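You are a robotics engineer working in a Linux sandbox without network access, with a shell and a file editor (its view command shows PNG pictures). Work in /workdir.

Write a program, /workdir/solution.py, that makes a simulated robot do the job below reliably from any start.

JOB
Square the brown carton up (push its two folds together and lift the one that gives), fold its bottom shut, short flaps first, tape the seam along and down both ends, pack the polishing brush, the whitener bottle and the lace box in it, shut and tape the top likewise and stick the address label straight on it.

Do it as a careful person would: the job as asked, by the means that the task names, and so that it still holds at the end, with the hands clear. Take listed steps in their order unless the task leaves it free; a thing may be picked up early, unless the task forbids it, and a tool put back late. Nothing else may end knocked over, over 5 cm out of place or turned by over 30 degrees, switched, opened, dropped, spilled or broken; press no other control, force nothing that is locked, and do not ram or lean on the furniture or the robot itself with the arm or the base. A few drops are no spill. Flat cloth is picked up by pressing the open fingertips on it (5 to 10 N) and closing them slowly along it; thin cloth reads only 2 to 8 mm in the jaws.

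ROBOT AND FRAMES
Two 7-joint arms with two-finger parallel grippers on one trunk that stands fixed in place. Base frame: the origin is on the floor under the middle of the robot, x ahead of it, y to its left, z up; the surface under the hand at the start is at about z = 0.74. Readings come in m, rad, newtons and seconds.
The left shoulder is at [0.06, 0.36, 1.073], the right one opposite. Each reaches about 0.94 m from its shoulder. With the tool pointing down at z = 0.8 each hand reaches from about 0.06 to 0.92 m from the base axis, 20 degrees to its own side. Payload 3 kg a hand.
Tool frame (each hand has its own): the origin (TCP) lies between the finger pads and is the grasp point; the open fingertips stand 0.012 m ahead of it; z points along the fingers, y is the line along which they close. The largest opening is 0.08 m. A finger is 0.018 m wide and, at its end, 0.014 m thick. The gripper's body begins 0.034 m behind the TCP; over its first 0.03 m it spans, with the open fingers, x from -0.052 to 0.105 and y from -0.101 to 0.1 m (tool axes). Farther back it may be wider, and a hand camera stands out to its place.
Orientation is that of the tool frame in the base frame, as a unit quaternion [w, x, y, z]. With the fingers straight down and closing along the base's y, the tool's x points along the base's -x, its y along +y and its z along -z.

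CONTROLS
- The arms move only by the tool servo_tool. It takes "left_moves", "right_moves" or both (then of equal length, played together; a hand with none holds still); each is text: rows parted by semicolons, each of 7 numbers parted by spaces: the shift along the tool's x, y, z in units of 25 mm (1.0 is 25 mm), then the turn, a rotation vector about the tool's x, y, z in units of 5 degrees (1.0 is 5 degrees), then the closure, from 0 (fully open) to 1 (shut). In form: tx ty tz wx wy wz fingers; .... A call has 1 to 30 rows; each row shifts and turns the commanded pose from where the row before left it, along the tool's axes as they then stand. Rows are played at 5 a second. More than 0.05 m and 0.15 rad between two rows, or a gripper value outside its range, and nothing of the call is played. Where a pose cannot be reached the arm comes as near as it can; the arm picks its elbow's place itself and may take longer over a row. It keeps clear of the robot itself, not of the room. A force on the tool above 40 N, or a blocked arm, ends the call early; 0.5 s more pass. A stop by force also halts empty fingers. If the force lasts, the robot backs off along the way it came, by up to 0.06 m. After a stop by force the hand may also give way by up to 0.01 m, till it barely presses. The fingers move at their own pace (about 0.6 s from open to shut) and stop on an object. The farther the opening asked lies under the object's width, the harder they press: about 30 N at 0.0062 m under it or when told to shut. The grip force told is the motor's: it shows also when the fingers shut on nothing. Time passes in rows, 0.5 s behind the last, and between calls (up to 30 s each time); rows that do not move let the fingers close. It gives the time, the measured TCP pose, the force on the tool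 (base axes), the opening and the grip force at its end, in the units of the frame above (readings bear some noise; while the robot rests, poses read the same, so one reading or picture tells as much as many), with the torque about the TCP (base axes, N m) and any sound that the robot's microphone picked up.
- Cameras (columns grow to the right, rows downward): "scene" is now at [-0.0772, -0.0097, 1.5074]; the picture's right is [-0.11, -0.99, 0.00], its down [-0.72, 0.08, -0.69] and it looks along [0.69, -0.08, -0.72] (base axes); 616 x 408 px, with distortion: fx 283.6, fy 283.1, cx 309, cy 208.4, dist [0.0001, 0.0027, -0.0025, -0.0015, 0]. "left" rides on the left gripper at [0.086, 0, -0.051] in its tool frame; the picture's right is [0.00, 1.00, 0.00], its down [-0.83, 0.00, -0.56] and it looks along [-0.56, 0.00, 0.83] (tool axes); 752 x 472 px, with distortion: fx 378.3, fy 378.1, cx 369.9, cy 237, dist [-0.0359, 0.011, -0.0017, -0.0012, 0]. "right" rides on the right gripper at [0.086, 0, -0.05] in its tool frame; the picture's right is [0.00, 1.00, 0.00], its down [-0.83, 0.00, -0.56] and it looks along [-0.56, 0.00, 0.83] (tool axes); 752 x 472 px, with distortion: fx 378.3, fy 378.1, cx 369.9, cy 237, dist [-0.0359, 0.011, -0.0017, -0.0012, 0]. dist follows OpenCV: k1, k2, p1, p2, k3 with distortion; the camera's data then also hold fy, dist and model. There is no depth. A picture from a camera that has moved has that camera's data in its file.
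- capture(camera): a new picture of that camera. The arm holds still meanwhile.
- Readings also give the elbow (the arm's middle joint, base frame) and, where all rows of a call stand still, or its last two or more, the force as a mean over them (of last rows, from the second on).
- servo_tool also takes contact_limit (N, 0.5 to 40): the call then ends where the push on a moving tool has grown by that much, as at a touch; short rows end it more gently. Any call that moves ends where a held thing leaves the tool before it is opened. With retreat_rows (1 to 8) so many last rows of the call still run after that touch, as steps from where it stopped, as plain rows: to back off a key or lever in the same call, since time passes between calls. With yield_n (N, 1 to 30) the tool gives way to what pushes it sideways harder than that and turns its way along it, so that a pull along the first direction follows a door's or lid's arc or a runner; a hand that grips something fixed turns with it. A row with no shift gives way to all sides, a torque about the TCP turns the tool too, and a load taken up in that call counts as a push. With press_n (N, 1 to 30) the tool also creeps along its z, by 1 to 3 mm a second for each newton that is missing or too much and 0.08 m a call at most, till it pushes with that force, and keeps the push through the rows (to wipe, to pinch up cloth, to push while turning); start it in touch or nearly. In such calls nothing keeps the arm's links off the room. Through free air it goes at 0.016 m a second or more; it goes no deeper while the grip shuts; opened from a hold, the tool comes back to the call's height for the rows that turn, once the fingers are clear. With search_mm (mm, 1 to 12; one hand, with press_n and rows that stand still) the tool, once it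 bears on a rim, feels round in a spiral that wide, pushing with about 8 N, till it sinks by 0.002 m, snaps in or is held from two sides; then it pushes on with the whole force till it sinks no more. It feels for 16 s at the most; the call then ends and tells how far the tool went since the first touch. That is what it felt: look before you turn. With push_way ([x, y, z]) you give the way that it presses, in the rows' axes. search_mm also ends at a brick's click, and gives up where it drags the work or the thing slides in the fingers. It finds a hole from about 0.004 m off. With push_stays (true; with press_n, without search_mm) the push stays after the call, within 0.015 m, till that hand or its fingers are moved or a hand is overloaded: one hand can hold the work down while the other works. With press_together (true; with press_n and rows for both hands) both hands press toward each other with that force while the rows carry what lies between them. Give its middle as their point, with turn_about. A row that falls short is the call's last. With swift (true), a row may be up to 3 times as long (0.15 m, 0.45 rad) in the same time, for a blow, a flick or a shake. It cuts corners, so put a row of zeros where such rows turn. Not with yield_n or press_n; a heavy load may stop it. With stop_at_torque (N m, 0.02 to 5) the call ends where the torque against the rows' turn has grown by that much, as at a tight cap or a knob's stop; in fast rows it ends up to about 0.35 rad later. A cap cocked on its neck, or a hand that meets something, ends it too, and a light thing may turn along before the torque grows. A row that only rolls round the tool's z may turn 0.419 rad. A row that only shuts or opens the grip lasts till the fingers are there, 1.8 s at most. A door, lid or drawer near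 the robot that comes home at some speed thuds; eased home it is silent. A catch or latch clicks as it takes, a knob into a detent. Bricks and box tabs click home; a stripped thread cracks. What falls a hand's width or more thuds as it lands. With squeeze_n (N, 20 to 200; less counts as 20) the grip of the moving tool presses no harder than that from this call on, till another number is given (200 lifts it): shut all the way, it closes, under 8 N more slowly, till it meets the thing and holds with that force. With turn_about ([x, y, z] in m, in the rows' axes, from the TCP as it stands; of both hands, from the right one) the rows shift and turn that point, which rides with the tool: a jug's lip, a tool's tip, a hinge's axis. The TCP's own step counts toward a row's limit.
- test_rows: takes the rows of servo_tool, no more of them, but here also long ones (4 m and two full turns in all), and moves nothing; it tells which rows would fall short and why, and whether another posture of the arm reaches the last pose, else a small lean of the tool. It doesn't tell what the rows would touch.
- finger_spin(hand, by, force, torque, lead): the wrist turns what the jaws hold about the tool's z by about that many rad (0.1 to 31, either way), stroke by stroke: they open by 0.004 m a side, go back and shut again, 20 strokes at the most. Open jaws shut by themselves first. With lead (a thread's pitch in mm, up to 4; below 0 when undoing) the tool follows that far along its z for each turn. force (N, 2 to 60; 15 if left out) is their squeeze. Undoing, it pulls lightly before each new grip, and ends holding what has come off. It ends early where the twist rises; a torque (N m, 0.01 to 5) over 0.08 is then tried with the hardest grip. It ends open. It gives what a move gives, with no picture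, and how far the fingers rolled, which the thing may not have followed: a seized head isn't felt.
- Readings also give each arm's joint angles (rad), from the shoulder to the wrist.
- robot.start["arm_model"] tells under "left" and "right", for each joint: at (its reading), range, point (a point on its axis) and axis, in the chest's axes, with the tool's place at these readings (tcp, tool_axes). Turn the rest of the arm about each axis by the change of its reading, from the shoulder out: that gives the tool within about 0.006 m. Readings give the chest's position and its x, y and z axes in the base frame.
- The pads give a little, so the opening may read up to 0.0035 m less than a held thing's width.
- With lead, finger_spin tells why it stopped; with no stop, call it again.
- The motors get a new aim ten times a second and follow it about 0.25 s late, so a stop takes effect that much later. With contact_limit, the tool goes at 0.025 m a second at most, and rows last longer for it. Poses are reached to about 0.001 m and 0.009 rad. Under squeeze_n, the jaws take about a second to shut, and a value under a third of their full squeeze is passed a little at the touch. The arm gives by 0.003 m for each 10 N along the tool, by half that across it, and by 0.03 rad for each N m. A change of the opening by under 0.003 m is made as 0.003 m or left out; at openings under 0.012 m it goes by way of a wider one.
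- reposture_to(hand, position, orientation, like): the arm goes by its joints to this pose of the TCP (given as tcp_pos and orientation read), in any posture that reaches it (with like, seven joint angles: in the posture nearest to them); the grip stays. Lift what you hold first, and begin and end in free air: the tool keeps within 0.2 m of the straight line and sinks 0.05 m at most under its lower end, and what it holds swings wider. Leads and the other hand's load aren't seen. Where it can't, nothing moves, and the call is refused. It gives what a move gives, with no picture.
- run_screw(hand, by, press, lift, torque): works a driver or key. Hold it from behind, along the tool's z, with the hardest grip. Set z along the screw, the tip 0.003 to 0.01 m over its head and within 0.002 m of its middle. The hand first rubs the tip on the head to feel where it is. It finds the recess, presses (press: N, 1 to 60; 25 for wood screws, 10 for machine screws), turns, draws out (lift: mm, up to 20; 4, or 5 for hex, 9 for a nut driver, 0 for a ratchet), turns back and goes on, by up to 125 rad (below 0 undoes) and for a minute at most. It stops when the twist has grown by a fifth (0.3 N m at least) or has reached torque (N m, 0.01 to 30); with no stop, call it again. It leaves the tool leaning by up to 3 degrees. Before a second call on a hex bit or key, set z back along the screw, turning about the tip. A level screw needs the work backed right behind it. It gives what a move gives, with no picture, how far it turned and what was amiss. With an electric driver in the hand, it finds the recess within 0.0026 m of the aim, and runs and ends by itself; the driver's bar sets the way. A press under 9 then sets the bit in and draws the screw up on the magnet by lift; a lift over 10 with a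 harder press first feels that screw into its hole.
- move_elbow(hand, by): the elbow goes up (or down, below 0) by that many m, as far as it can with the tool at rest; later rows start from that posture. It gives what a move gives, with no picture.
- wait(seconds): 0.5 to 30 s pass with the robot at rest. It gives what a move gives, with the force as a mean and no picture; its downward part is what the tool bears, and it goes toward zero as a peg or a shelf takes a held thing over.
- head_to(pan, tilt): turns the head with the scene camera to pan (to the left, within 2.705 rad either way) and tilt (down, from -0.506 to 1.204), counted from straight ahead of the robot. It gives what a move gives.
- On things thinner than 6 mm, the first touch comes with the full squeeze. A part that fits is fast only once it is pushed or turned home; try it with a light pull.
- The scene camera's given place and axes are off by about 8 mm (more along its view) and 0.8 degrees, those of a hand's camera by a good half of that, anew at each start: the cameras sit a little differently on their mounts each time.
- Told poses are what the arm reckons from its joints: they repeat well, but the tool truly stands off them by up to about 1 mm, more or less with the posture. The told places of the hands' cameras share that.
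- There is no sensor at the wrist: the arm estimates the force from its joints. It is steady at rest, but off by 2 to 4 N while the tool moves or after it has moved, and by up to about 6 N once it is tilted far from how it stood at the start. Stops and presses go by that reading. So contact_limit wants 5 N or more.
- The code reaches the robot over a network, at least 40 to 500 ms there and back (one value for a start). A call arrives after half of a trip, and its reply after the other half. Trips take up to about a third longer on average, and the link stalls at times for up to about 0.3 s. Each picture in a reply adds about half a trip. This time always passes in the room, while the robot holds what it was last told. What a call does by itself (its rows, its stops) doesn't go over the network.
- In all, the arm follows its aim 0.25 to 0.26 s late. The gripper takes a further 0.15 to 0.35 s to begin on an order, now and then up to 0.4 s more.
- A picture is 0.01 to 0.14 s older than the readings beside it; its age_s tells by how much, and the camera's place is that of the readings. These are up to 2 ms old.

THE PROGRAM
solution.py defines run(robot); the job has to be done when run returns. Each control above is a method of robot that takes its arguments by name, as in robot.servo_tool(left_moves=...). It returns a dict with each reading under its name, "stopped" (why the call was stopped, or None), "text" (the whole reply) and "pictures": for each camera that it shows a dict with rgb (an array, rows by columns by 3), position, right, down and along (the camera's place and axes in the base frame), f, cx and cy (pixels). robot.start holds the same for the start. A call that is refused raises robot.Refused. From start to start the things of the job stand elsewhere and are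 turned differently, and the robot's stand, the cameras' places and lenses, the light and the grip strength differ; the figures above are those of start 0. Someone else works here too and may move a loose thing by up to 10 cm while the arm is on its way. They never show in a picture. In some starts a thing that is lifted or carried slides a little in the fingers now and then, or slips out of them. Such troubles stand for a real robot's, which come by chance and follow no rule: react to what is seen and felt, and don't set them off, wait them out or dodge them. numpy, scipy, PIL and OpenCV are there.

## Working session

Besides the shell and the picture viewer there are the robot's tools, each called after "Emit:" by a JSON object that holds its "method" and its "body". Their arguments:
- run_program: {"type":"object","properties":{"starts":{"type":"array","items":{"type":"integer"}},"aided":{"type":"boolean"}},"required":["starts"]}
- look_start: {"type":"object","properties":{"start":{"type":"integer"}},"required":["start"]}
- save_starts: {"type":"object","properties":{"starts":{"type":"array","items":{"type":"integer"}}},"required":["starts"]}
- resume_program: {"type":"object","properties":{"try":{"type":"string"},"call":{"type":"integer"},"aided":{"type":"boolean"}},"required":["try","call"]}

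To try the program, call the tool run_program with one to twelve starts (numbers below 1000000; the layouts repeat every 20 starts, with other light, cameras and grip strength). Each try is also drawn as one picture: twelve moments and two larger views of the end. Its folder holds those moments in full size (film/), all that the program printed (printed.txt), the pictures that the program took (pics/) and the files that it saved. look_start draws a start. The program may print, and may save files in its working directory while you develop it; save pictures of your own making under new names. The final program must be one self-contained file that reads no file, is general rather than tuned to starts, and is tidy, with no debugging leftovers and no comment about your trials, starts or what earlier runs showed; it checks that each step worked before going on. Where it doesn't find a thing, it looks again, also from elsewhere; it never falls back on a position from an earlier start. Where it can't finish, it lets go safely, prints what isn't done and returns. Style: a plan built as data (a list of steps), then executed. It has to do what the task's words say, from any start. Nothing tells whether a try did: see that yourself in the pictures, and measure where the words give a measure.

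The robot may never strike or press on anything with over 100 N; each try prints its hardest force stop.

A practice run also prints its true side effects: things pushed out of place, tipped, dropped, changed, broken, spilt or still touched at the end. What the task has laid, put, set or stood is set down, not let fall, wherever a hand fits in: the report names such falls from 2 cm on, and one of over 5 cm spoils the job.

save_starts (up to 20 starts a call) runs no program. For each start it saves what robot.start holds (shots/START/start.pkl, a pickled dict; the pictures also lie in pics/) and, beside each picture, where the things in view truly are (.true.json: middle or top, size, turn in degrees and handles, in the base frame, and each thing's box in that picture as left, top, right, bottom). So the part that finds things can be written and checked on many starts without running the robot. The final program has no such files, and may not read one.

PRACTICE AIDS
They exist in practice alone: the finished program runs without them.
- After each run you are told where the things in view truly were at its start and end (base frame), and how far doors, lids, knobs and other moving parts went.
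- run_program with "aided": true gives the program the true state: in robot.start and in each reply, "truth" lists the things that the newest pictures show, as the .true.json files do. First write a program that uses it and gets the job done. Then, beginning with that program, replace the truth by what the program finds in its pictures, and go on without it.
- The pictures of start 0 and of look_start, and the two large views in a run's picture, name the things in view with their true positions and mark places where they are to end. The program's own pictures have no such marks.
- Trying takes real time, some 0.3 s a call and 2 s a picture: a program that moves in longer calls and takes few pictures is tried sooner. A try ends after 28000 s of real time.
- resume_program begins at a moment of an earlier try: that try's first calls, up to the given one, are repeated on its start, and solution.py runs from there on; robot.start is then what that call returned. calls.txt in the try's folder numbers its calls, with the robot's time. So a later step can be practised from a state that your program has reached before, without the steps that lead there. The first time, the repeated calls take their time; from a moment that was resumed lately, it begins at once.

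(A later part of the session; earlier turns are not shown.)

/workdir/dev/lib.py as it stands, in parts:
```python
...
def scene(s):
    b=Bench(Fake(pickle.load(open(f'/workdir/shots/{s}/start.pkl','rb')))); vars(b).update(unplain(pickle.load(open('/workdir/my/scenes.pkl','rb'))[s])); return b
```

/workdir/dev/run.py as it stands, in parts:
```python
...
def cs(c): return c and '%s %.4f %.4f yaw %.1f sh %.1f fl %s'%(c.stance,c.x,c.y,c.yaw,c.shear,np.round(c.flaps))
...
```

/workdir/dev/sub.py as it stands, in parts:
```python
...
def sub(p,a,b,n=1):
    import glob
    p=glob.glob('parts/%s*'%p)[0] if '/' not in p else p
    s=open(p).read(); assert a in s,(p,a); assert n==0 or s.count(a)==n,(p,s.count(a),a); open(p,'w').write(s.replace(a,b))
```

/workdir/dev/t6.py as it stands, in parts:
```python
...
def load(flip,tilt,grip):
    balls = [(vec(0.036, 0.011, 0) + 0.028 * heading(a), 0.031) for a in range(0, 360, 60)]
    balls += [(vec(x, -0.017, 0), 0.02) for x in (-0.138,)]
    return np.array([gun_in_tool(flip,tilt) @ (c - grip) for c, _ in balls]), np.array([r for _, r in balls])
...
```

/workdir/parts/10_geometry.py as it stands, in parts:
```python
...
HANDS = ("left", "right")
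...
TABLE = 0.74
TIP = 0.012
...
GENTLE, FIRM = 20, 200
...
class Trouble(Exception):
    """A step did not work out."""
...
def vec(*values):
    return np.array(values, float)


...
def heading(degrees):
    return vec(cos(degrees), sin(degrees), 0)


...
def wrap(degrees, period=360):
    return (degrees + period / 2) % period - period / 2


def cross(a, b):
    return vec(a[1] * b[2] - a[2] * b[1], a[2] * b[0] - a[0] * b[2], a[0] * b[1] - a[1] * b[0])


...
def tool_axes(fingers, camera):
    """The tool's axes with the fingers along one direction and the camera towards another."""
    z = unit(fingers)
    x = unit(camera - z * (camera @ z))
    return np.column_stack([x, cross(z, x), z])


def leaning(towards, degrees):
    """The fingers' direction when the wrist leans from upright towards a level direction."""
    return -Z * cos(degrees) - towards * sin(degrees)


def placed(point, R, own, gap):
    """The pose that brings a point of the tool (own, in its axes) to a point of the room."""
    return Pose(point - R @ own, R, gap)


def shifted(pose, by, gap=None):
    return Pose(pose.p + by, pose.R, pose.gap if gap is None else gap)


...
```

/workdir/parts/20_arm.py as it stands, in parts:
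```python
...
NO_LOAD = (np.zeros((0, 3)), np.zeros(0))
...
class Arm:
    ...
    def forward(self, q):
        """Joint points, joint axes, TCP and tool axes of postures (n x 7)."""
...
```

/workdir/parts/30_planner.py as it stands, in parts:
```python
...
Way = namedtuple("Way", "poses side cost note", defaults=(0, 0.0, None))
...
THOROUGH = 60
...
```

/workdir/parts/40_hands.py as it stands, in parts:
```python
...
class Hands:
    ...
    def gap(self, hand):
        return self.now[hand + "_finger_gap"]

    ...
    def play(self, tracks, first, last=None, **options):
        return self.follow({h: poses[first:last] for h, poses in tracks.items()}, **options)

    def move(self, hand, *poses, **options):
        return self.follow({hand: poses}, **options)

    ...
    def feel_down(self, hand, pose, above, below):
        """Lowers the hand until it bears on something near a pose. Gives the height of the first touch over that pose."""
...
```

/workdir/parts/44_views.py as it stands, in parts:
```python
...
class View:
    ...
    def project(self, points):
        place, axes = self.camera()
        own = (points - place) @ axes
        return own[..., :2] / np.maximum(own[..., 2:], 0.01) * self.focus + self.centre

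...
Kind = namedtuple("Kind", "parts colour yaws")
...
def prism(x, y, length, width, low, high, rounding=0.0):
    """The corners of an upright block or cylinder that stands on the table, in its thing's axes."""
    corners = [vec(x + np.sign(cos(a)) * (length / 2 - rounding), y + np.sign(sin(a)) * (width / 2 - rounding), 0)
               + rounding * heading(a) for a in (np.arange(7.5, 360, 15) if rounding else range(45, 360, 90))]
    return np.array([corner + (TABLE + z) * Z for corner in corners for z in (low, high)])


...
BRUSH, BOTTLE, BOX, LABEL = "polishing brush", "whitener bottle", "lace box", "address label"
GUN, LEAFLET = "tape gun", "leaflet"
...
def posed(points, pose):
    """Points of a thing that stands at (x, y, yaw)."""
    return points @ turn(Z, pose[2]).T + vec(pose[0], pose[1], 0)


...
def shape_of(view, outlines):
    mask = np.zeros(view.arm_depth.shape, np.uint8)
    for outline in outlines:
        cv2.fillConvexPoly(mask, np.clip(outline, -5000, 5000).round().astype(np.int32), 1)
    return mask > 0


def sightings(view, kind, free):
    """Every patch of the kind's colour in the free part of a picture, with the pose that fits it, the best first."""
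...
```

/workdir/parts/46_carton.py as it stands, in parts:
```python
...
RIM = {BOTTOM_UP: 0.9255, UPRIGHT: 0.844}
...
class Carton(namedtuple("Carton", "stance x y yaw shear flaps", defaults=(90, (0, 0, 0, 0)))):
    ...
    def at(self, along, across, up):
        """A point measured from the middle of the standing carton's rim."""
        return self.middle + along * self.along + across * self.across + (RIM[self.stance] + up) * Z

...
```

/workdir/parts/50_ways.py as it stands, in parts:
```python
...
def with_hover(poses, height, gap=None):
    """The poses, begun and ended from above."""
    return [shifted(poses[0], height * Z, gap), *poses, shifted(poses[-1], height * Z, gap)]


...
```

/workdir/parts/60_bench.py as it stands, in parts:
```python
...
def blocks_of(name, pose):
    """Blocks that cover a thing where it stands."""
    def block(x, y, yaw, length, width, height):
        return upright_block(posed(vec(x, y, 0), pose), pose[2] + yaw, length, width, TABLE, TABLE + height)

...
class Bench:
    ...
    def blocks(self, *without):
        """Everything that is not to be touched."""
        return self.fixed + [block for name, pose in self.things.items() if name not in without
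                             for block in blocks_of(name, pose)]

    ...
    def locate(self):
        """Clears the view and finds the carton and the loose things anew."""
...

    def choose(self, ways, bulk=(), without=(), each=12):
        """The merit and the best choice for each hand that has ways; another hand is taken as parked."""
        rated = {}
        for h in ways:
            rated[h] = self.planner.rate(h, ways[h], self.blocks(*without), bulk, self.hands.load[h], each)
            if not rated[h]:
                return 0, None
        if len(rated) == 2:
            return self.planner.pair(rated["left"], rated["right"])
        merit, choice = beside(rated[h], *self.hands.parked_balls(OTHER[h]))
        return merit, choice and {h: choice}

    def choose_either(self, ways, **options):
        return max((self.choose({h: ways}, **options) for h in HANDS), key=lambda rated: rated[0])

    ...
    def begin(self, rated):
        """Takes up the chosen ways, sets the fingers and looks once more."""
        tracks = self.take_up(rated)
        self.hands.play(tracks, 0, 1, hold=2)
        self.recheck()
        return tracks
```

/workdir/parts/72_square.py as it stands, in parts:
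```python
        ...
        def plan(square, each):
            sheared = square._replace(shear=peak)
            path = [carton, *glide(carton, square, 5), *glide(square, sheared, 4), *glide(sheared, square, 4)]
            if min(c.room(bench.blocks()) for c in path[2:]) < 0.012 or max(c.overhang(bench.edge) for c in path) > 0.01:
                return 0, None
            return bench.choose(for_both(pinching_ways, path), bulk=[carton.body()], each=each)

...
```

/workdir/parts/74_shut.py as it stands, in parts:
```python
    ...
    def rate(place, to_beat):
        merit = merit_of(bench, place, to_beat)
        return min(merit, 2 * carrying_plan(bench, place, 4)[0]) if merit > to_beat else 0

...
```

```bash
cd /workdir; cat parts/72_square.py parts/74_shut.py parts/76_pack.py parts/80_plan.py
```

```text
def best_of(candidates, rate, enough=0.8, limit=None):
    """The first candidate that is rated well enough, else the best. `rate` is told the merit to beat."""
    best = (0, None)
    for candidate in itertools.islice(candidates, limit):
        best = max(best, (rate(candidate, best[0]), candidate), key=lambda rated: rated[0])
        if best[0] >= enough:
            break
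    return best


def slides(bench):
    """Free paths along which the flat carton can be slid, the shortest first."""
    carton, blocks = bench.carton, bench.blocks()
    outline = carton._replace(x=0, y=0, yaw=0).points()
    needed = min(0.012, carton.room(blocks) - 0.001)
    queue, met = [(0, (0, 0, 0), [])], {(0, 0, 0)}
    while queue:
        far, cell, path = heapq.heappop(queue)
        here = carton.with_numbers(carton.numbers() + np.pad(vec(0.015, 0.015, 5) * cell, (0, 5)))
        room = clearance(posed(outline, here[1:4]), 0.0, blocks)
        if room < needed or here.x < bench.edge + 0.07 or far > 0.35:
            continue
        if room > 0.012:
            yield path + [here]
        for step in itertools.product((-1, 0, 1), repeat=3):
            beyond = tuple(np.add(cell, step))
            if beyond not in met:
                met.add(beyond)
                heapq.heappush(queue, (far + 0.015 * np.linalg.norm(step), beyond, path + [here]))


def opened(flat):
    x, y, _ = flat.middle - 0.003 * flat.along
    return flat._replace(x=x, y=y, shear=22)


def standing_plan(bench, carton, each=12):
    """The merit, the choice and the goal for standing the lying carton up."""
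    plans = [(0, None, None)]
    for further in (0, 0.05, -0.05):
        goal = Carton(BOTTOM_UP, *(carton.middle + further * carton.across)[:2], carton.yaw, 40)
        if goal.room(bench.blocks()) > 0.02 and goal.overhang(bench.edge) < -0.01:
            plans.append((*bench.choose_either(standing_ways(carton, goal), each=each), goal))
    return max(plans, key=lambda plan: plan[0])


def opening_merit(bench, flat, to_beat=0):
    if min(flat.x - 0.1, flat.x - flat.along[0] * (LENGTH + WIDTH) / 2) < bench.edge:
        return 0
    merit = bench.choose(for_both(opening_ways, flat), each=6)[0]
    return min(merit, standing_plan(bench, opened(flat), each=3)[0]) if merit > to_beat else 0


def slide_clear(bench):
    """Slides the flat carton to where the hands can open it and stand it up."""
    hands = bench.hands

    def rate(path, to_beat):
        merit = opening_merit(bench, path[-1], to_beat)
        return min(merit, 2 * bench.choose(for_both(dragging_ways, path), each=4)[0]) if merit > to_beat else 0

    for _ in range(4):
        if bench.carton.shear > 15 or opening_merit(bench, bench.carton) > 0.45:
            return
        merit, path = best_of(slides(bench), rate, 0.9)
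        if not path:
            raise Trouble("there is no room to open the carton")
        if len(path) == 1:
            return
        tracks = bench.begin(bench.choose(for_both(dragging_ways, path)))
        bench.expect(path[-1], *path[1:-1:3])
        hands.alight({h: poses[1] for h, poses in tracks.items()})
        hands.play(tracks, 2, -1, step=0.012, swing=0.05, hold=1)
        hands.play(tracks, -1)
        bench.locate()
    raise Trouble("the flat carton did not follow the fingers")


def open_carton(bench):
    hands, flat = bench.hands, bench.carton
    if flat.shear > 15:
        return
    tracks = bench.begin(bench.choose(for_both(opening_ways, flat)))
    bench.expect(opened(flat), *(opened(flat)._replace(shear=shear) for shear in (10, 15, 20, 30, 35, 40)))
    hands.play(tracks, 1, 2, step=0.025, hold=1)
    hands.play(tracks, 2, 3, step=0.004, hold=1)
    hands.play(tracks, 3, 7, step=0.005)
    hands.play(tracks, 7, 14, step=0.012, hold=8)
    hands.play(tracks, 14, step=0.025)
    if bench.locate().shear < 15:
        raise Trouble("the carton did not open")


def stand_up(bench):
    hands, lying = bench.hands, bench.carton
    if lying.stance != LYING:
        return
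    *rated, goal = standing_plan(bench, lying)
    tracks = bench.begin(rated)
    bench.expect(goal, *(goal._replace(shear=shear) for shear in (28, 34, 46, 52, 60)))
    hands.play(tracks, 1, 4, step=0.02)
    hands.play(tracks, 4, 13, step=0.012, hold=3)
    check_pinch(hands, tracks)
    hands.play(tracks, 13, -2, step=0.015, hold=2)
    hands.play(tracks, -2, -1, hold=3)
    hands.play(tracks, -1)
    if bench.locate().stance == LYING:
        raise Trouble("the carton did not stand up")


def check_pinch(hands, tracks):
    for hand in tracks:
        if hands.aim[hand].gap == 0 and not 0.0012 < hands.gap(hand) < 0.007:
            raise Trouble(f"the {hand} hand missed the flap")


def carry(bench, rated, goal, hold_at=None):
    """Takes hold of the standing carton and draws it along the chosen ways."""
    hands = bench.hands
    tracks = bench.begin(rated)
    bench.expect(goal, *(goal._replace(shear=shear) for shear in (66, 74, 82, 98, 106)))
    hands.play(tracks, 1, 2, step=0.02)
    hands.play(tracks, 2, 3, step=0.005, hold=4)
    check_pinch(hands, tracks)
    if hold_at:
        hands.play(tracks, 3, 3 + hold_at, step=0.015, swing=0.1, hold=5)
    hands.play(tracks, 3 + (hold_at or 0), -2, step=0.015, swing=0.1, hold=2)
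    hands.play(tracks, -2, -1, hold=3)
    hands.play(tracks, -1)
    return bench.locate()


def places_near(bench, carton, reach, yaws):
    """Free places for the standing carton, the nearest first."""
    steps = np.arange(-reach, reach + 0.001, 0.025)
    places = [carton._replace(x=carton.x + x, y=carton.y + y, yaw=carton.yaw + yaw) for x in steps for y in steps for yaw in yaws]
    places.sort(key=lambda c: math.dist(c[1:3], carton[1:3]) + 0.001 * abs(c.yaw - carton.yaw))
    return (c for c in places if c.overhang(bench.edge) < -0.012 and c.room(bench.blocks()) > 0.02)


def true_up(bench):
    """Shears the standing carton past the square by as much as it springs back."""
    spring = 45
    for _ in range(4):
        carton = bench.carton
        if abs(carton.shear - 90) < 2.5:
            return
        peak = 90 + math.copysign(spring, 90 - carton.shear)

        def plan(square, each):
            sheared = square._replace(shear=peak)
            path = [carton, *glide(carton, square, 5), *glide(square, sheared, 4), *glide(sheared, square, 4)]
            if min(c.room(bench.blocks()) for c in path[2:]) < 0.012 or max(c.overhang(bench.edge) for c in path) > 0.01:
                return 0, None
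            return bench.choose(for_both(pinching_ways, path), bulk=[carton.body()], each=each)

        places = places_near(bench, carton._replace(shear=90), 0.1, (0, -15, 15, -30, 30))
        place = best_of(places, lambda place, to_beat: plan(place, 6)[0], limit=150)[1]
        if not place:
            raise Trouble("there is no room to square the carton")
        carry(bench, plan(place, THOROUGH), place, hold_at=9)
    raise Trouble("the carton does not stay square")


def fold_short_flaps(bench):
    hands, carton = bench.hands, bench.carton
    tracks = bench.begin(bench.choose(for_both(short_flap_ways, carton), bulk=[carton.body()]))
    bench.expect(*(carton._replace(flaps=(carton.flaps[0], a, carton.flaps[2], b)) for a in (96, 76) for b in (96, 76)))
    hands.play(tracks, 1, 2, step=0.025)
    hands.play(tracks, 2, 7, step=0.01)
    hands.play(tracks, 7, 9, step=0.004)
    hands.wait(8)
    if max(hands.pose(hand).p[2] - hands.aim[hand].p[2] for hand in HANDS) > 0.005:
        raise Trouble("something is in the way of a short flap")
    hands.play(tracks, 9, step=0.025)
    if min(bench.locate().flaps[1::2]) < 60:
        raise Trouble("the short flaps do not stay down")


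def fold_long_flaps(bench):
    hands, carton = bench.hands, bench.carton
    if min(carton.flaps[::2]) > 36:
        return
    tracks = bench.begin(bench.choose(for_both(long_flap_ways, carton), bulk=[carton.body()]))
    bench.expect(*(carton._replace(flaps=(angle, 90, angle, 90)) for angle in (48, 38, 58, 25)))
    hands.play(tracks, 1, 3, step=0.02)
    hands.play(tracks, 3, 8, step=0.008)
    hands.wait(5)
    hands.play(tracks, 8, step=0.02)
    if min(bench.locate().flaps[::2]) < 36:
        raise Trouble("the long flaps do not stay folded")


def tape_plan(bench, carton, each, to_beat=0):
    """The merit, the gun's way, and the other hand's ways to hold the carton ahead of the gun and behind it."""
    shut, blocks = carton._replace(flaps=SHUT), bench.blocks(GUN)
    pickings = bench.pickings(GUN, "right", carton)
    guns = [choice for grip in GRIPS[GUN] if any(picking.way.note is grip for picking in pickings)
            for choice in bench.planner.rate("right", tape_ways(shut, grip), blocks, [shut.block()], load_of(GUN, grip), each)]
    holds, best = {}, (to_beat, None)
    for gun in varied(sorted(guns, key=lambda choice: -choice.merit), 8):
        way, (centres, radii) = gun.way.side, gun.balls
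        rated = [(gun.merit, gun)]
        for phase, ways in ((slice(HANDOVER + 1), holding_ways), (slice(RESUME, None), steadying_ways)):
            if min(merit for merit, _ in rated) > best[0]:
                if (way, ways) not in holds:
                    holds[way, ways] = bench.planner.rate("left", ways(shut, way), blocks, [shut.block()], each=each // 8 + 1)
                rated.append(beside(holds[way, ways], centres[phase], radii))
        merits, choices = zip(*rated)
        if min(merits) > best[0]:
            best = min(merits), choices
    return best if best[1] else (0, None)


def shutting_merit(bench, carton, to_beat, each=20):
    merit = tape_plan(bench, carton, each, to_beat)[0]
    for ways in (short_flap_ways, long_flap_ways):
        if merit > to_beat:
            merit = min(merit, bench.choose(for_both(ways, carton), bulk=[carton.body()], each=each // 5)[0])
    return merit


def work_places(bench):
    """Free places for the standing carton, those first that mostly suit both arms: ahead and aslant."""
    places = [bench.carton._replace(x=bench.edge + x, y=y, yaw=bench.carton.yaw + wrap(yaw - bench.carton.yaw, 180), shear=90)
              for x in np.arange(0.11, 0.32, 0.03) for y in np.arange(-0.36, 0.05, 0.04) for yaw in range(0, 180, 10)]
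    places.sort(key=lambda c: math.hypot(c.x - 0.5, c.y + 0.18) + 0.003 * abs(wrap(c.yaw - 25, 180)))
    return (c for c in places if c.overhang(bench.edge) < 0.01 and c.room(bench.blocks()) > 0.02)


def carrying_plan(bench, place, each):
    """The carton is drawn by its short flaps while they stand, by one alone once it cannot shear, else by two corners."""
    carton = bench.carton
    steps = 2 + round(math.dist(carton[1:3], place[1:3]) / 0.06 + abs(place.yaw - carton.yaw) / 20)
    path = [carton, *glide(carton, place, steps)]
    if min(c.room(bench.blocks()) for c in path[1:]) < 0.012:
        return 0, None
    if max(carton.flaps) > 15:
        return bench.choose(for_both(caging_ways, path), each=each)
    ways = for_both(pinching_ways, path)
    if carton.stance == UPRIGHT:
        return bench.choose_either(ways["left"], bulk=[carton.body()], each=each)
    return bench.choose(ways, bulk=[carton.body()], each=each)


def move_to_work_place(bench, merit_of):
    """Brings the standing carton to where the arms can do the coming work on it."""
    def rate(place, to_beat):
        merit = merit_of(bench, place, to_beat)
        return min(merit, 2 * carrying_plan(bench, place, 4)[0]) if merit > to_beat else 0

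    for enough in (0.8, 0.4, 0.3, 0.2):
        if merit_of(bench, bench.carton, 0, THOROUGH) > enough:
            return
        place = best_of(work_places(bench), rate, 0.85, limit=400)[1]
        if not place:
            break
        carry(bench, carrying_plan(bench, place, THOROUGH), place)
    raise Trouble("there is no place to work on the carton")


def take(bench, hand, name, pickings, squeeze):
    """Picks a thing up from the table, after a last look at it from above."""
    hands, pose = bench.hands, bench.things[name]
    merit, choice = beside(pickings, *hands.parked_balls(OTHER[hand]))
    bench.begin((merit, choice and {hand: choice}))
    seen = bench.sight(bench.view(hand), name, pose, seen=0.3)
    if not seen:
        raise Trouble(f"the {name} is not under the hand")
    print(name, 'seen', seen.pose - pose, seen.match, seen.seen)
    change = vec(*(seen.pose - pose)[:2], wrap(seen.pose[2] - pose[2], SYMMETRY[name]))
    if np.linalg.norm(change[:2]) > 0.008 or abs(change[2]) > 8:
        bench.things[name] = seen.pose
        raise Trouble(f"the {name} has been moved")
    grip, pose = choice.way.note, pose + change * (seen.seen > 0.85)
    hold = fetching_ways(pose, [grip])[0].poses[1]
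    hands.move(hand, shifted(hold, 0.055 * Z), step=0.015)
    if hands.move(hand, hold, step=0.005, hold=1, contact_limit=10):
        raise Trouble(f"the {hand} hand met something above the {name}")
    hands.grip({hand: 0}, hold=6, squeeze_n=squeeze)
    if abs(hands.gap(hand) - grip.width) > 0.005:
        raise Trouble(f"the {hand} hand missed the {name}")
    del bench.things[name]
    bench.held[hand], hands.load[hand] = (name, grip, pose), load_of(name, grip)
    hands.shift(hand, 0.11 * Z, step=0.015)


def put_back(bench, hand):
    """Sets what a hand holds down where it was taken from."""
    hands = bench.hands
    name, grip, pose = bench.held[hand]
    hover, hold = bench.take_up(bench.choose({hand: fetching_ways(pose, [grip])}, [bench.carton.block()], each=THOROUGH))[hand]
    hands.alight({hand: hold._replace(gap=0)})
    hands.grip({hand: hold.gap})
    del bench.held[hand]
    bench.things[name], hands.load[hand] = pose, NO_LOAD
    hands.move(hand, hover, step=0.025)


def press_down(bench, choice):
    """The left hand comes down on the carton's top while the right one stays where it is."""
    hands = bench.hands
    hands.grip({"left": choice.way.poses[0].gap})
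    hover, near, *down = bench.take_up((choice.merit, {"left": choice}), busy="right")["left"]
    hands.move("left", near, step=0.02)
    hands.move("left", *down, shifted(down[-1], -0.01 * Z), step=0.005, hold=1)
    if not -0.0085 < hands.pose("left").p[2] - down[-1].p[2] < 0.006:
        raise Trouble("the left hand does not rest on shut flaps")
    return hover


def tape_seam(bench):
    hands, carton = bench.hands, bench.carton
    merit, choices = tape_plan(bench, carton, THOROUGH)
    if not choices:
        raise Trouble("the tape gun cannot be led over the carton")
    gun, ahead, behind = choices
    take(bench, "right", GUN, [c for c in bench.pickings(GUN, "right", carton) if c.way.note is gun.way.note], FIRM)
    tracks = bench.take_up((merit, {"right": gun}))
    bench.recheck()
    hover = press_down(bench, ahead)
    bench.expect(carton._replace(shear=90, flaps=SHUT))
    hands.play(tracks, 1, 2, step=0.02)
    hands.play(tracks, 2, 4, step=0.006)
    longer = hands.feel_down("right", tracks["right"][4], 0.016, 0.02) - TOP_GIVE
    nose = gun.way.note.axes.T @ X
    tracks = {"right": [shifted(pose, -longer * pose.R @ nose) for pose in tracks["right"]]}
    hands.play(tracks, 4, HANDOVER + 1, step=0.008, swing=0.05)
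    hands.move("left", hover, step=0.02)
    hands.park(bench.everything(), busy="right")
    hands.play(tracks, HANDOVER + 1, RESUME + 1, step=0.008, swing=0.05)
    hover = press_down(bench, behind)
    hands.play(tracks, RESUME + 1, -5, step=0.008, swing=0.05)
    hands.play(tracks, -5, -2, step=0.005, hold=1)
    hands.play(tracks, -2, step=0.02)
    hands.move("left", hover, step=0.02)
    put_back(bench, "right")
    if not bench.locate().shut:
        raise Trouble("the tape does not hold the flaps")
    check_tape(bench)


def check_tape(bench):
    """Looks with a hand's camera whether the tape runs along each half of the seam and down its end."""
    carton = bench.carton
    for way in (1, -1):
        rated = bench.choose_either(inspecting_ways(carton, way), bulk=[carton.block()])
        view = bench.view(*bench.take_up(rated))
        seam = [carton.at(way * along, 0, CARD) for along in np.arange(0, 0.115, 0.01)]
        wall = [carton.at(way * (LENGTH / 2 + CARD), 0, -down) for down in np.arange(0.01, 0.045, 0.008)]
        points = np.array(seam + wall)
        bare = view.shows(points) & (view.sample(cv2.dilate(view.redness, np.ones((5, 5))), view.project(points)) < 0.22)
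        if bare.sum() > 1:
            raise Trouble("there are gaps in the tape")


def turning_plan(bench, carton, each):
    """The merit and the choices for rolling the carton over between the hands, where it stands."""
    best = (0, None)
    for wall, hand in itertools.product(range(4), HANDS):
        out = heading(carton.yaw + 90 * wall)
        thick, radius = (WIDTH, 0.17) if wall % 2 else (LENGTH, 0.145)
        swept = upright_block(carton.middle, bearing(out), thick, 2 * radius, 0.99 - radius, 0.99 + radius)
        if out[1] * (1 if hand == "left" else -1) > -0.3 and clearance(points_of(swept), 0.0, bench.blocks()) > 0.005:
            ways = {hand: rolling_ways(carton, out), OTHER[hand]: backing_ways(carton, -out)}
            best = max(best, bench.choose(ways, bulk=[carton.block(), swept], each=each), key=lambda rated: rated[0])
    return best


def turning_merit(bench, carton, to_beat, each=20):
    return 1 if carton.stance == UPRIGHT else turning_plan(bench, carton, each // 2)[0]


def turn_over(bench):
    hands, carton = bench.hands, bench.carton
    if carton.stance == UPRIGHT:
        return
    tracks = bench.begin(turning_plan(bench, carton, THOROUGH))
    lengthwise = abs((tracks["left"][1].p - tracks["right"][1].p) @ carton.along) > WIDTH
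    bench.expect(Carton(UPRIGHT, carton.x, carton.y, carton.yaw + 180 * lengthwise))
    hands.play(tracks, 1, 2, step=0.02)
    hands.play(tracks, 2, 3, step=0.004, hold=2)
    hands.play(tracks, 3, 5, step=0.015, hold=1)
    hands.play(tracks, 5, 11, swing=0.11)
    hands.play(tracks, 11, 12, step=0.02)
    hands.play(tracks, 12, 13, step=0.004, hold=1)
    hands.play(tracks, 13, 14, step=0.005)
    hands.play(tracks, 14, step=0.02)
    if bench.locate().stance != UPRIGHT:
        raise Trouble("the carton was not turned over")


def stowing_plan(bench, carton, name, each):
    """The merit and the choice of the hand that is best placed to put a thing in."""
    plans = [(0, None)]
    for hand in HANDS:
        merit, choices = bench.choose({hand: stowing_ways(carton, name)}, each=each)
        if merit and not bench.pickings(name, hand, carton):
            unhindered = bench.choose({hand: fetching_ways(bench.things[name], GRIPS[name])}, without=bench.things, each=6)
            merit = min(merit, unhindered[0], 0.9)
        plans.append((merit, choices))
    return max(plans, key=lambda plan: plan[0])


def slide_free(bench, hand, name):
    """Slides a thing away from its neighbours until there is room for the hand round it."""
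    hands, pose, bulk = bench.hands, bench.things[name], [bench.carton.block()]
    block, = blocks_of(name, pose)
    others = bench.blocks(name) + bulk
    needed = min(0.008, clearance(points_of(block), 0.0, others) - 0.001)
    slides = sorted(itertools.product((0.03, 0.045, 0.06, 0.08, 0.11), range(0, 360, 30)),
                    key=lambda slide: slide[0] * (1 + abs(sin(slide[1]))))
    for by in (far * heading(pose[2] + way) for far, way in slides):
        swept = np.concatenate([points_of(block) + k * by for k in (0.3, 0.6, 1)])
        if clearance(swept, 0.0, others) < needed or pose[0] + by[0] < bench.edge + 0.045:
            continue
        if not all(bench.pickings(name, hand, bench.carton, by + off * unit(by)) for off in (0, -0.014)):
            continue
        rated = bench.choose_either(sliding_ways(block.centre + block.half * Z, by), bulk=bulk, without=[name])
        if rated[0] > 0.3:
            tracks = bench.begin(rated)
            hands.alight({h: poses[1] for h, poses in tracks.items()})
            hands.play(tracks, 2, 3, step=0.003, hold=1)
            hands.play(tracks, 3)
            bench.locate()
            return
    raise Trouble(f"there is no room for the hand round the {name}")


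def packing_merit(bench, carton, to_beat, each=20):
    merit = shutting_merit(bench, carton, to_beat, each)
    for name in GOODS:
        if merit > to_beat and name in bench.things:
            merit = min(merit, stowing_plan(bench, carton, name, each // 2)[0])
    return merit


def pack(bench, name):
    hands = bench.hands
    if name not in bench.things:
        return
    choices = stowing_plan(bench, bench.carton, name, THOROUGH)[1]
    if not choices:
        raise Trouble(f"no hand can bring the {name} into the carton")
    hand, = choices
    for _ in range(3):
        if not bench.pickings(name, hand, bench.carton):
            slide_free(bench, hand, name)
    take(bench, hand, name, bench.pickings(name, hand, bench.carton), GENTLE)
    tracks = bench.begin((1, choices))
    hands.play(tracks, 1, 5, step=0.008, swing=0.05)
    hands.play(tracks, 5, -3, step=0.003, swing=0.03, contact_limit=12)
    hands.play(tracks, -3, -2, step=0.0015, hold=1, contact_limit=8)
    bench.view(hand)
    if abs(hands.gap(hand) - GRIPS[name][0].width) > 0.005 or hands.pose(hand).p[2] > tracks[hand][-3].p[2] + 0.012:
        raise Trouble(f"the {name} did not reach the carton's floor")
    hands.grip({hand: tracks[hand][-1].gap}, squeeze_n=FIRM)
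    del bench.held[hand]
    hands.load[hand] = NO_LOAD
    hands.play(tracks, -2, step=0.012)
    bench.view(hand)
    bench.locate()

# ---------------------------------------------------------------- the plan

PLAN = [
    ("find the things", survey, ()),
    ("slide the flat carton clear", slide_clear, ()),
    ("open the carton", open_carton, ()),
    ("stand it bottom up", stand_up, ()),
    ("square it", true_up, ()),
    ("bring it within reach", move_to_work_place, (shutting_merit,)),
    ("fold the bottom's short flaps", fold_short_flaps, ()),
    ("fold the bottom's long flaps", fold_long_flaps, ()),
    ("tape the bottom", tape_seam, ()),
    ("make room to turn it", move_to_work_place, (turning_merit,)),
    ("turn the carton over", turn_over, ()),
    ("bring it within reach again", move_to_work_place, (packing_merit,)),
    ("pack the lace box", pack, (BOX,)),
    ("pack the polishing brush", pack, (BRUSH,)),
    ("pack the whitener bottle", pack, (BOTTLE,)),
    ("fold the top's short flaps", fold_short_flaps, ()),
    ("fold the top's long flaps", fold_long_flaps, ()),
    ("tape the top", tape_seam, ()),
]
```

```bash
cd /workdir; cat mk.py dev/run.py dev/f16.py dev/lib.py
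```

```text
#!/usr/bin/env python3
# mk.py [from RUN] FIRST LAST [retry] [extra.py] : development solution.py
import sys,glob,re,py_compile,os
os.chdir('/workdir'); a=sys.argv[1:]; state='None'
if a[0]=='from':
    run=glob.glob('runs/%s*'%a[1])[0]; a=a[2:]
    state=open(glob.glob(run+'/**/state%02d.txt'%int(a[0]),recursive=True)[0]).read(); t=eval(state)['t']
    L=[l for l in open(run+'/calls.txt') if re.search(r'(?<![\d.])%s(?!\d)'%re.escape('%.1f'%t),l[:40])]
    print(run,t,[l[:60] for l in L])
src=''.join(open(f).read() for f in sorted(glob.glob('parts/[0-8]*.py')))+open('dev/run.py').read()
src+='\nFIRST,LAST,RETRY=%s,%s,%s\nSTATE=%s\n'%(a[0],a[1],'retry' in a,state)
for x in a[2:]:
    if x.endswith('.py'): src+=open(x).read()
open('solution.py','w').write(src); py_compile.compile('solution.py',doraise=True)


# ---- development harness
import pickle,base64,time,traceback,json
np.set_printoptions(precision=3,suppress=True,linewidth=200)
class Proxy:
    def __init__(s,r): s.r=r; s.start=r.start; s.Refused=r.Refused; s.T={}; s.q={}; s.log=open('log.txt','w'); s.t=r.start.get('time_s',0)
    def __getattr__(s,n):
        f=getattr(s.r,n)
        def g(**k):
            try: o=f(**k)
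            except s.Refused as e: print('REFUSED',n,{a:np.round(b,3) if isinstance(b,list) else b for a,b in k.items()},'from',s.q.get(k.get('hand')),e,file=s.log,flush=True); raise
            s.q={h:o.get(h+'_joint angles',s.q.get(h)) for h in HANDS}
            if 'like' in k and np.abs(np.array(k['like'])-s.q[k['hand']]).max()>0.05: print('OTHER POSTURE',np.round(k['like'],2),s.q[k['hand']],file=s.log)
            s.t=o.get('time_s',s.t)
            if o.get('truth'): s.T={t['name']:t for t in o['truth']}
            extra=[l for l in o['text'].split('\n') if l and not l.startswith(("left","right","chest","head","time_s","truth"))]
            print('%.1f'%s.t,n,{a:(b.count(';')+1 if isinstance(b,str) and 'moves' in a else b) for a,b in k.items() if a not in('position','orientation','like')},*('%s p%s F%s g%.1f/%.0f'%(h[0],o.get(h+'_tcp_pos'),o.get(h+'_contact_force'),1000*o.get(h+'_finger_gap',0),o.get(h+'_grasp_force',0)) for h in HANDS if n!='capture'),str(extra)[:300] if n!='capture' else brief(s.T),file=s.log,flush=True)
            return o
        return g
def brief(T):
    c=T.get("brown carton",{})
    return '%s %s/%s '%(c.get('centre'),c.get('yaw'),c.get('tilt'))+" ".join("".join(w[0] for w in n.split()[2:]).upper()+"=%.0f"%t["now"] for n,t in T.items() if ("flap" in n and abs(t["now"])>2) or "left wall" in n)
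def cs(c): return c and '%s %.4f %.4f yaw %.1f sh %.1f fl %s'%(c.stance,c.x,c.y,c.yaw,c.shear,np.round(c.flaps))
def plain(v):
    if isinstance(v,tuple) and hasattr(v,'_fields'): return ('NT',type(v).__name__,[plain(x) for x in v])
    if isinstance(v,np.ndarray): return ('A',v.tolist())
    if isinstance(v,dict): return {k:plain(x) for k,x in v.items()}
    if isinstance(v,list): return [plain(x) for x in v]
    if isinstance(v,tuple): return ('T',[plain(x) for x in v])
    if isinstance(v,np.generic): return v.item()
    return v
def unplain(v):
    if isinstance(v,tuple): return globals()[v[1]](*map(unplain,v[2])) if v[0]=='NT' else np.array(v[1]) if v[0]=='A' else tuple(map(unplain,v[1]))
    if isinstance(v,dict): return {k:unplain(x) for k,x in v.items()}
    if isinstance(v,list): return [unplain(x) for x in v]
    return v
def save(b,k):
    st={a:v for a,v in vars(b).items() if a not in('robot','hands','planner','rated')}
    open('state%02d.txt'%k,'w').write(repr(dict(t=b.robot.t,bench=plain(st),aim=plain(b.hands.aim),load=plain(b.hands.load),model=b.robot.start['arm_model'])))
def restore(robot,S):
    robot.start['arm_model']=S['model']
    if 'left_tcp_pos' not in robot.start or 'chest position' not in robot.start: robot.start.update(robot.wait(seconds=0.5))
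    b=Bench(robot); vars(b).update(unplain(S['bench'])); b.hands.aim=unplain(S['aim'])
    b.hands.load={h:(np.array(l[0]).reshape(-1,3),np.array(l[1])) for h,l in unplain(S['load']).items()}
    return b
_View=View.__init__
def _view(self,picture,mount,balls,n=[0]):
    _View(self,picture,mount,balls); n[0]+=1
    pickle.dump(({k:(cv2.imencode('.png',v)[1] if k=='rgb' else v) for k,v in picture.items()},mount.copy(),balls),open('view%03d.pkl'%n[0],'wb'))
View.__init__=_view
def run(robot):
    robot=Proxy(robot)
    b=restore(robot,STATE) if STATE else Bench(robot)
    for k,(text,act,args) in list(enumerate(PLAN))[FIRST:LAST]:
        t0,c0=time.time(),time.process_time()
        print('##',k,text,file=robot.log,flush=True)
        try: ok=carry_out(b,text,act,args) if RETRY else (act(b,*args),True)[1]
        except Exception as e:
            ok=False; print('FAILED',k,text,repr(e)[:300],[f'{f.name}:{f.lineno}' for f in traceback.extract_tb(e.__traceback__)][1:6])
        print(k,text[:22],'t=%.0f real %.0f cpu %.0f'%(robot.t,time.time()-t0,time.process_time()-c0),cs(b.carton),'|',brief(robot.T))
        if not ok:
            robot.capture(camera='scene'); return
        save(b,k+1)
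exec(open('/workdir/dev/lib.py').read())
def bench_of(run,k,s):
    b=scene(s); vars(b).update(state(run,k)); return b
def topview(b,extra=(),f='/workdir/my/m.png'):
    im=np.full((700,900,3),255,np.uint8)
    P=lambda p:(int(450-(p[1]+0.1)*900),int(700-(p[0]-0.15)*900))
    for bl in b.blocks()+[b.carton.block()]+list(extra):
        q=np.array([P(p) for p in points_of(bl)],np.int32); cv2.polylines(im,[cv2.convexHull(q)],True,(0,0,0))
    cv2.line(im,P((b.edge,1)),P((b.edge,-1)),(255,0,0))
    return im,P
if __name__=='__main__':
    b=bench_of('050',13,5); print(b.things,cs(b.carton),b.edge)
    im,P=topview(b)
    for hand in HANDS:
        print(hand,b.choose({hand:stowing_ways(b.carton,BRUSH)},each=60)[0])
        for far in (0.03,0.045,0.06,0.08,0.11):
          row=[]
          for way in range(0,360,30):
            pose=b.things[BRUSH]; by=far*heading(pose[2]+way)
            block,=blocks_of(BRUSH,pose); others=b.blocks(BRUSH)+[b.carton.block()]
            swept = np.concatenate([points_of(block) + k * by for k in (0.3, 0.6, 1)])
            c=clearance(swept,0.0,others); e=swept[:,0].min()-b.edge
            ch=b.planner.rate(hand,fetching_ways(pose+by,GRIPS[BRUSH]),b.blocks(BRUSH),each=30)
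            best=max([(round(min(c_.merit,1),1),round(1000*clearance(*c_.balls,[b.carton.block()]).min())) for c_ in ch],default=(0,0))
            row.append('%3d/%3d %s'%(c*1000,e*1000,best))
          print(far,' | '.join(row))
    cv2.imwrite('/workdir/my/m.png',im)
import pickle,json,glob,sys,time
exec(''.join(open(f).read() for f in sorted(glob.glob('/workdir/parts/[0-8]*.py'))))
np.set_printoptions(precision=3,suppress=True,linewidth=220)
_r=open('/workdir/dev/run.py').read()
exec(_r[_r.index('def cs('):_r.index('def save(')])
def truth(s):
    T={}
    for f in glob.glob(f'/workdir/shots/{s%20}/pics/*.true.json'):
        for t in json.load(open(f))['things']: T[t['name'].replace('red ','')]=t
    return T
def loadview(f,mounts=None):
    p,m,b=pickle.load(open(f,'rb')); p['rgb']=cv2.imdecode(p['rgb'],1)
    cam='scene' if p['rgb'].shape[1]<700 else ('left' if np.linalg.norm(b[0][8:8+40]-p['position'],axis=1).min()<0.03 else 'right')
    v=View(p,mounts[cam] if mounts else m,b); v.name=cam
    K=np.array([[p['f'],0,p['cx']],[0,p['fy'],p['cy']],[0,0,1]]); v.rgb=cv2.undistort(p['rgb'],K,np.array(p['dist']))
    return v
def state(run,k): return unplain(eval(open(glob.glob(f'/workdir/runs/{run}*/state%02d.txt'%k)[0]).read())['bench'])
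def up(v,z): return cv2.resize(v.rgb,None,fx=z,fy=z,interpolation=cv2.INTER_CUBIC)
def px(q,z): return ((q+.5)*z-.5).round().astype(np.int32)
def draw(v,im,c,z,col=(0,255,0)):
    for q in v.project(edge_pieces(v,c)[0](c)): cv2.line(im,tuple(px(q[0],z)),tuple(px(q[-1],z)),col)
def sheet(ims,cols):
    h=max(i.shape[0] for i in ims); w=max(i.shape[1] for i in ims); W=np.zeros((h*((len(ims)+cols-1)//cols),w*cols,3),np.uint8)
    for k,i in enumerate(ims): W[h*(k//cols):h*(k//cols)+i.shape[0],w*(k%cols):w*(k%cols)+i.shape[1]]=i
    cv2.imwrite('/workdir/my/m.png',W[...,::-1])
class Fake:
    def __init__(s,d): s.start=d
def scene(s):
    b=Bench(Fake(pickle.load(open(f'/workdir/shots/{s}/start.pkl','rb')))); vars(b).update(unplain(pickle.load(open('/workdir/my/scenes.pkl','rb'))[s])); return b
```

```bash
cd /workdir
grep -o "g0\.[0-9]/[0-9]*" runs/06[123]*/log.txt | sort | uniq -c; cat dev/sub.py; cat dev/lg.py; cat dev/par.sh; cat make.sh; python3 - <<'EOF'
exec(open('/workdir/dev/lib.py').read())
for s in range(20):
    b=scene(s); print(s,'edge %.3f'%b.edge,b.things[LABEL],b.things[GUN],cs(b.carton))
EOF
```

```text
      5 runs/061_start5/log.txt:g0.0/34
     28 runs/061_start5/log.txt:g0.0/35
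      1 runs/061_start5/log.txt:g0.0/36
      4 runs/062_start5/log.txt:g0.3/45
      3 runs/063_start5/log.txt:g0.3/44
      5 runs/063_start5/log.txt:g0.3/45
      2 runs/063_start5/log.txt:g0.3/46
      1 runs/063_start5/log.txt:g0.5/45
import os; os.chdir('/workdir')
def sub(p,a,b,n=1):
    import glob
    p=glob.glob('parts/%s*'%p)[0] if '/' not in p else p
    s=open(p).read(); assert a in s,(p,a); assert n==0 or s.count(a)==n,(p,s.count(a),a); open(p,'w').write(s.replace(a,b))
#!/usr/bin/env python3
# lg.py RUN STEP [STEP2]: compact log
import sys,re,glob
d=sorted(glob.glob('/workdir/runs/%s*'%sys.argv[1]))[0]; on=False; a=int(sys.argv[2]); b=int(sys.argv[3]) if len(sys.argv)>3 else a
for l in open(d+'/log.txt'):
    if l.startswith('##'): on=a<=int(l.split()[1])<=b
    if on:
        l=re.sub(r"'(left|right)_moves': ",lambda m:m[1][0].upper(),l); l=re.sub(r'(\d\.\d{3})\d+',r'\1',l); l=l.replace('servo_tool ','').replace("reposture_to {'hand': ","rp ").replace(', ',' ').replace(' []','').replace("{'camera': ",'')
        l=re.sub(r'(?<![\d.])0\.','.',l)
        print(l.rstrip()[:int(sys.argv[4]) if len(sys.argv)>4 else 230])
#!/bin/bash
# par.sh script [layouts] : run on all layouts in two processes
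f=$1; shift; L=(${@:-$(seq 0 19)}); A=(); B=()
for i in "${!L[@]}"; do if ((i%2)); then B+=(${L[$i]}); else A+=(${L[$i]}); fi; done
export OMP_NUM_THREADS=1 OPENBLAS_NUM_THREADS=1
(timeout 550 python3 $f ${A[@]} > /workdir/my/a.txt 2>&1 & timeout 550 python3 $f ${B[@]} > /workdir/my/b.txt 2>&1; wait); cat /workdir/my/a.txt /workdir/my/b.txt | sed 's/np.float64//g' | sort -s -n -k1,1
#!/bin/sh
# usage: make.sh extra...   concatenates parts and extras into solution.py
cd /workdir && cat parts/[0-8]*.py "$@" > solution.py && python3 -m py_compile solution.py
0 edge 0.384 [ 0.704  0.03  12.867] [  0.688  -0.653 -13.582] lying 0.5111 -0.3067 yaw -94.5 sh 2.3 fl [-0. -0. -0. -0.]
1 edge 0.292 [ 0.589  0.181 -0.475] [ 0.511 -0.483 10.489] lying 0.4840 -0.1462 yaw -89.1 sh 2.0 fl [-0.  0.  0. -0.]
2 edge 0.236 [ 0.562  0.125 26.19 ] [ 0.57  -0.601 -0.82 ] lying 0.5331 -0.2152 yaw -99.6 sh 2.2 fl [-0.  0.  0. -0.]
3 edge 0.236 [ 0.581 -0.044 16.263] [ 0.473 -0.656 -6.69 ] lying 0.4374 -0.3864 yaw -90.9 sh 2.1 fl [-0.  0.  0. -0.]
4 edge 0.240 [ 0.541  0.18  -0.038] [ 0.452 -0.482  9.633] lying 0.4292 -0.1469 yaw -89.6 sh 2.1 fl [-0.  0. -0.  0.]
5 edge 0.288 [ 0.523 -0.014  3.325] [ 0.577 -0.642  8.05 ] lying 0.5151 -0.3286 yaw -87.7 sh 2.0 fl [-0.  0.  0. -0.]
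6 edge 0.384 [ 0.723  0.009 -6.289] [ 0.638 -0.647 22.753] lying 0.5813 -0.2811 yaw -111.8 sh 2.1 fl [-0. -0. -0. -0.]
7 edge 0.288 [ 0.62   0.15  25.089] [ 0.554 -0.538  4.908] lying 0.4357 -0.1827 yaw -66.5 sh 2.1 fl [ 0.  0. -0.  0.]
8 edge 0.240 [ 0.491  0.025 -0.647] [ 0.433 -0.613 16.447] lying 0.4746 -0.2883 yaw -118.6 sh 2.1 fl [-0.  0.  0.  0.]
9 edge 0.240 [ 0.581  0.053 31.559] [ 0.436 -0.556 -1.041] lying 0.4526 -0.2805 yaw -73.5 sh 2.3 fl [-0.  0. -0.  0.]
10 edge 0.236 [  0.507   0.138 -10.558] [ 0.475 -0.547 -0.26 ] lying 0.4868 -0.2675 yaw -81.6 sh 2.1 fl [-0.  0.  0. -0.]
11 edge 0.388 [ 0.744  0.03  11.877] [ 0.577 -0.679 18.54 ] lying 0.5933 -0.3216 yaw -98.8 sh 1.9 fl [ 0.  0.  0. -0.]
12 edge 0.236 [ 0.511  0.19  -6.385] [ 0.523 -0.553  5.975] lying 0.3750 -0.2473 yaw -100.0 sh 2.1 fl [-0. -0.  0. -0.]
13 edge 0.236 [  0.582   0.038 -29.305] [ 0.498 -0.619 17.184] lying 0.4177 -0.2783 yaw -84.3 sh 2.1 fl [-0. -0.  0.  0.]
14 edge 0.388 [  0.658   0.05  -23.393] [ 0.72  -0.643  4.111] lying 0.5516 -0.3125 yaw -103.3 sh 2.0 fl [-0.  0. -0. -0.]
15 edge 0.288 [ 0.623  0.102 28.454] [ 0.579 -0.483 -0.162] lying 0.4270 -0.2473 yaw -100.7 sh 2.1 fl [-0. -0.  0. -0.]
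16 edge 0.240 [  0.603   0.123 -29.688] [ 0.447 -0.536 24.485] lying 0.4283 -0.2071 yaw -80.6 sh 2.0 fl [-0.  0.  0. -0.]
17 edge 0.288 [ 0.589  0.18  -0.38 ] [ 0.507 -0.486 10.218] lying 0.4810 -0.1478 yaw -89.2 sh 2.1 fl [-0.  0.  0. -0.]
18 edge 0.236 [ 0.571  0.112 -6.219] [ 0.572 -0.53   0.357] lying 0.4358 -0.2235 yaw -65.4 sh 2.2 fl [-0.  0.  0. -0.]
19 edge 0.484 [ 0.815  0.038 27.394] [ 0.736 -0.679 -7.919] lying 0.6722 -0.3291 yaw -108.6 sh 2.1 fl [-0.  0. -0. -0.]
```

```bash
cd /workdir; cat >> parts/50_ways.py <<'EOF'


# ---------------------------------------------------------------- ways to label it

LID, LABEL_LENGTH, LABEL_TAB = 0.001, 0.114, 0.023
LABEL_LOAD = (np.array([(x, 0, z) for x in (-0.02, 0.02) for z in (0.04, 0.09)]), np.full(4, 0.025))


def by_the_tab(root, ahead, pitch, camera, gap):
    """The pose in which the fingers have the label's tab between them, with the tab's root at a point."""
    return placed(root, tool_axes(leaning(-ahead, 90 - pitch), camera * cross(Z, ahead)), (TIP + 0.009) * Z, gap)


def peeling_ways(pose, camera):
    """The fingers take the tab that overhangs the feeder and draw it up and forward."""
    ahead = heading(pose[2])
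    root = posed(vec(LABEL_TAB - LABEL_LENGTH / 2, 0, TABLE + 0.075), pose)
    line = [(-0.04, 0.08, 0.04), (-0.035, -0.003, 0.04), (0, -0.003, 0.04), (0, 0, 0.02), (0, 0, 0), (0.036, 0.073, 0),
            (0.036, 0.16, 0)]
    return [Way([by_the_tab(root + far * ahead + up * Z, ahead, 42, camera, gap) for far, up, gap in line])]


def laying_ways(carton, camera):
    """The hanging label's far end goes down first and the rest bends after it; then the fingers slide off the tab."""
    ways = []
    for way in (1, -1):
        ahead, end = way * carton.along, carton.at(way * (LABEL_LENGTH / 2 + 0.004), -0.041, LID + 0.002)
        line = [(40, 49, 0.06), (40, 49, 0.002), (43, 40, 0), (47, 30, 0), (52, 20, 0), (58, 11, 0)]
        poses = [by_the_tab(end + up * Z - (LABEL_LENGTH - LABEL_TAB) * leaning(-ahead, 90 - slope), ahead, pitch, camera, 0.0)
                 for pitch, slope, up in line]
        poses += [shifted(poses[-1], up * Z - back * poses[-1].R[:, 2], 0.012) for up, back in ((0, 0), (0.002, 0.025), (0.06, 0.04))]
        ways.append(Way(poses))
    return ways


def smoothing_ways(carton, pose):
    """The shut fingers, leaning so that they glide, stroke the label from its middle to its ends in three lanes."""
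    lanes = [(0, 0), (-0.047, 0), (0.047, 0), (0.047, 0.022), (-0.047, 0.022), (-0.047, -0.022), (0.047, -0.022)]
    ways = []
    for yaw, camera in itertools.product((0, 180), (1, -1)):
        towards = heading(pose[2] + yaw)
        R = tool_axes(leaning(towards, 23), camera * towards)
        ways.append(Way(with_hover([placed(posed(vec(x, y, RIM[carton.stance] + LID), pose), R, vec(-0.009 * camera, 0, TIP), 0.0)
                                    for x, y in lanes], 0.07)))
    return ways
EOF
cat > parts/78_label.py <<'EOF'


def labelling_plan(bench, carton, each):
    """The merit, the hand, and the side of its camera with which the label can be both peeled off and laid on."""
    pose, best = bench.things[LABEL], (0, None, None)
    for hand, camera in itertools.product(HANDS, (1, -1)):
        merit = bench.choose({hand: peeling_ways(pose, camera)}, blocks_of(LABEL, pose), [LABEL], each, [carton.block()])[0]
        if merit > best[0]:
            merit = min(merit, bench.choose({hand: laying_ways(carton, camera)}, [carton.block()], each=each)[0])
            best = max(best, (merit, hand, camera), key=lambda plan: plan[0])
    return best


def labelling_merit(bench, carton, to_beat, each=20):
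    return labelling_plan(bench, carton, each)[0] if LABEL in bench.things else 1


def peel_label(bench):
    hands, pose = bench.hands, bench.things[LABEL]
    _, hand, camera = labelling_plan(bench, bench.carton, THOROUGH)
    if not hand:
        raise Trouble("no hand can bring the label to the carton")
    feeder = blocks_of(LABEL, pose)
    tracks = bench.begin(bench.choose({hand: peeling_ways(pose, camera)}, feeder, [LABEL], THOROUGH, [bench.carton.block()]))
    hands.play(tracks, 1, 2, step=0.015)
    hands.play(tracks, 2, 4, step=0.005, hold=1)
    hands.play(tracks, 4, 5, hold=5, squeeze_n=FIRM)
    if not 0.0001 < hands.gap(hand) < 0.002:
        raise Trouble(f"the {hand} hand missed the label's tab")
    hands.play(tracks, 5, 6, step=0.005)
    hands.play(tracks, 6, step=0.012, hold=1)
    if hands.gap(hand) < 0.0001:
        raise Trouble("the label slipped from the fingers")
    del bench.things[LABEL]
    bench.fixed += feeder
    bench.held[hand], hands.load[hand] = (LABEL, camera, pose), LABEL_LOAD


def lay_label(bench):
    hands = bench.hands
    for hand, (_, camera, _) in list(bench.held.items()):
        tracks = bench.begin(bench.choose({hand: laying_ways(bench.carton, camera)}, [bench.carton.block()], each=THOROUGH))
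        hands.play(tracks, 1, 2, step=0.008)
        hands.play(tracks, 2, 6, step=0.004, hold=2)
        hands.play(tracks, 6, 7, hold=3)
        del bench.held[hand]
        hands.load[hand] = NO_LOAD
        hands.play(tracks, 7, 8, step=0.004, hold=2)
        hands.play(tracks, 8, step=0.015)
    label_on_top(bench)


def label_on_top(bench):
    """The pose of the label where it lies flat on the carton."""
    carton = bench.locate()
    view = bench.view()
    top = shape_of(view, [view.project(np.array([carton.at(x * 0.13, y * 0.095, LID) for x, y in ((1, 1), (1, -1), (-1, -1), (-1, 1))]))])
    up = RIM[carton.stance] + LID - TABLE
    kind = Kind([prism(0, 0, LABEL_LENGTH, 0.076, up, up + 0.0005)], white, (carton.yaw,))
    for seen in sightings(view, kind, top & (view.arm_depth > 2)):
        print('label', seen.pose, seen.match, seen.seen, carton.at(0, -0.041, 0), carton.yaw)
        if seen.match > 0.7:
            return seen.pose
    raise Trouble("the label does not lie flat on the carton")


def smooth_label(bench):
    hands, pose = bench.hands, label_on_top(bench)
    (hand, poses), = bench.begin(bench.choose_either(smoothing_ways(bench.carton, pose), bulk=[bench.carton.block()],
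                                                     each=THOROUGH)).items()
    height = hands.feel_down(hand, poses[1], 0.008, 0.012)
    print('height', height)
    for pose in poses[1:-1]:
        hands.move(hand, shifted(pose, (height - 0.005) * Z), step=0.008, hold=1)
    hands.move(hand, poses[-1], step=0.02)
    if abs(wrap(label_on_top(bench)[2] - bench.carton.yaw, 180)) > 6:
        print("The label sits askew.")
EOF
python3 - <<'EOF'
exec(open('/workdir/dev/sub.py').read())
sub('60','def choose(self, ways, bulk=(), without=(), each=12):','def choose(self, ways, bulk=(), without=(), each=12, also=()):')
sub('60','self.planner.rate(h, ways[h], self.blocks(*without), bulk,','self.planner.rate(h, ways[h], [*self.blocks(*without), *also], bulk,')
sub('80','''    ("tape the top", tape_seam, ()),
''','''    ("tape the top", tape_seam, ()),
    ("make room for labelling", move_to_work_place, (labelling_merit,)),
    ("peel the label off", peel_label, ()),
    ("lay the label on", lay_label, ()),
    ("smooth the label down", smooth_label, ()),
''')
EOF
./mk.py from 061 18 22
```

```text
runs/061_start5 1063.2 ['450 1063.2 s reposture_to\n']
```

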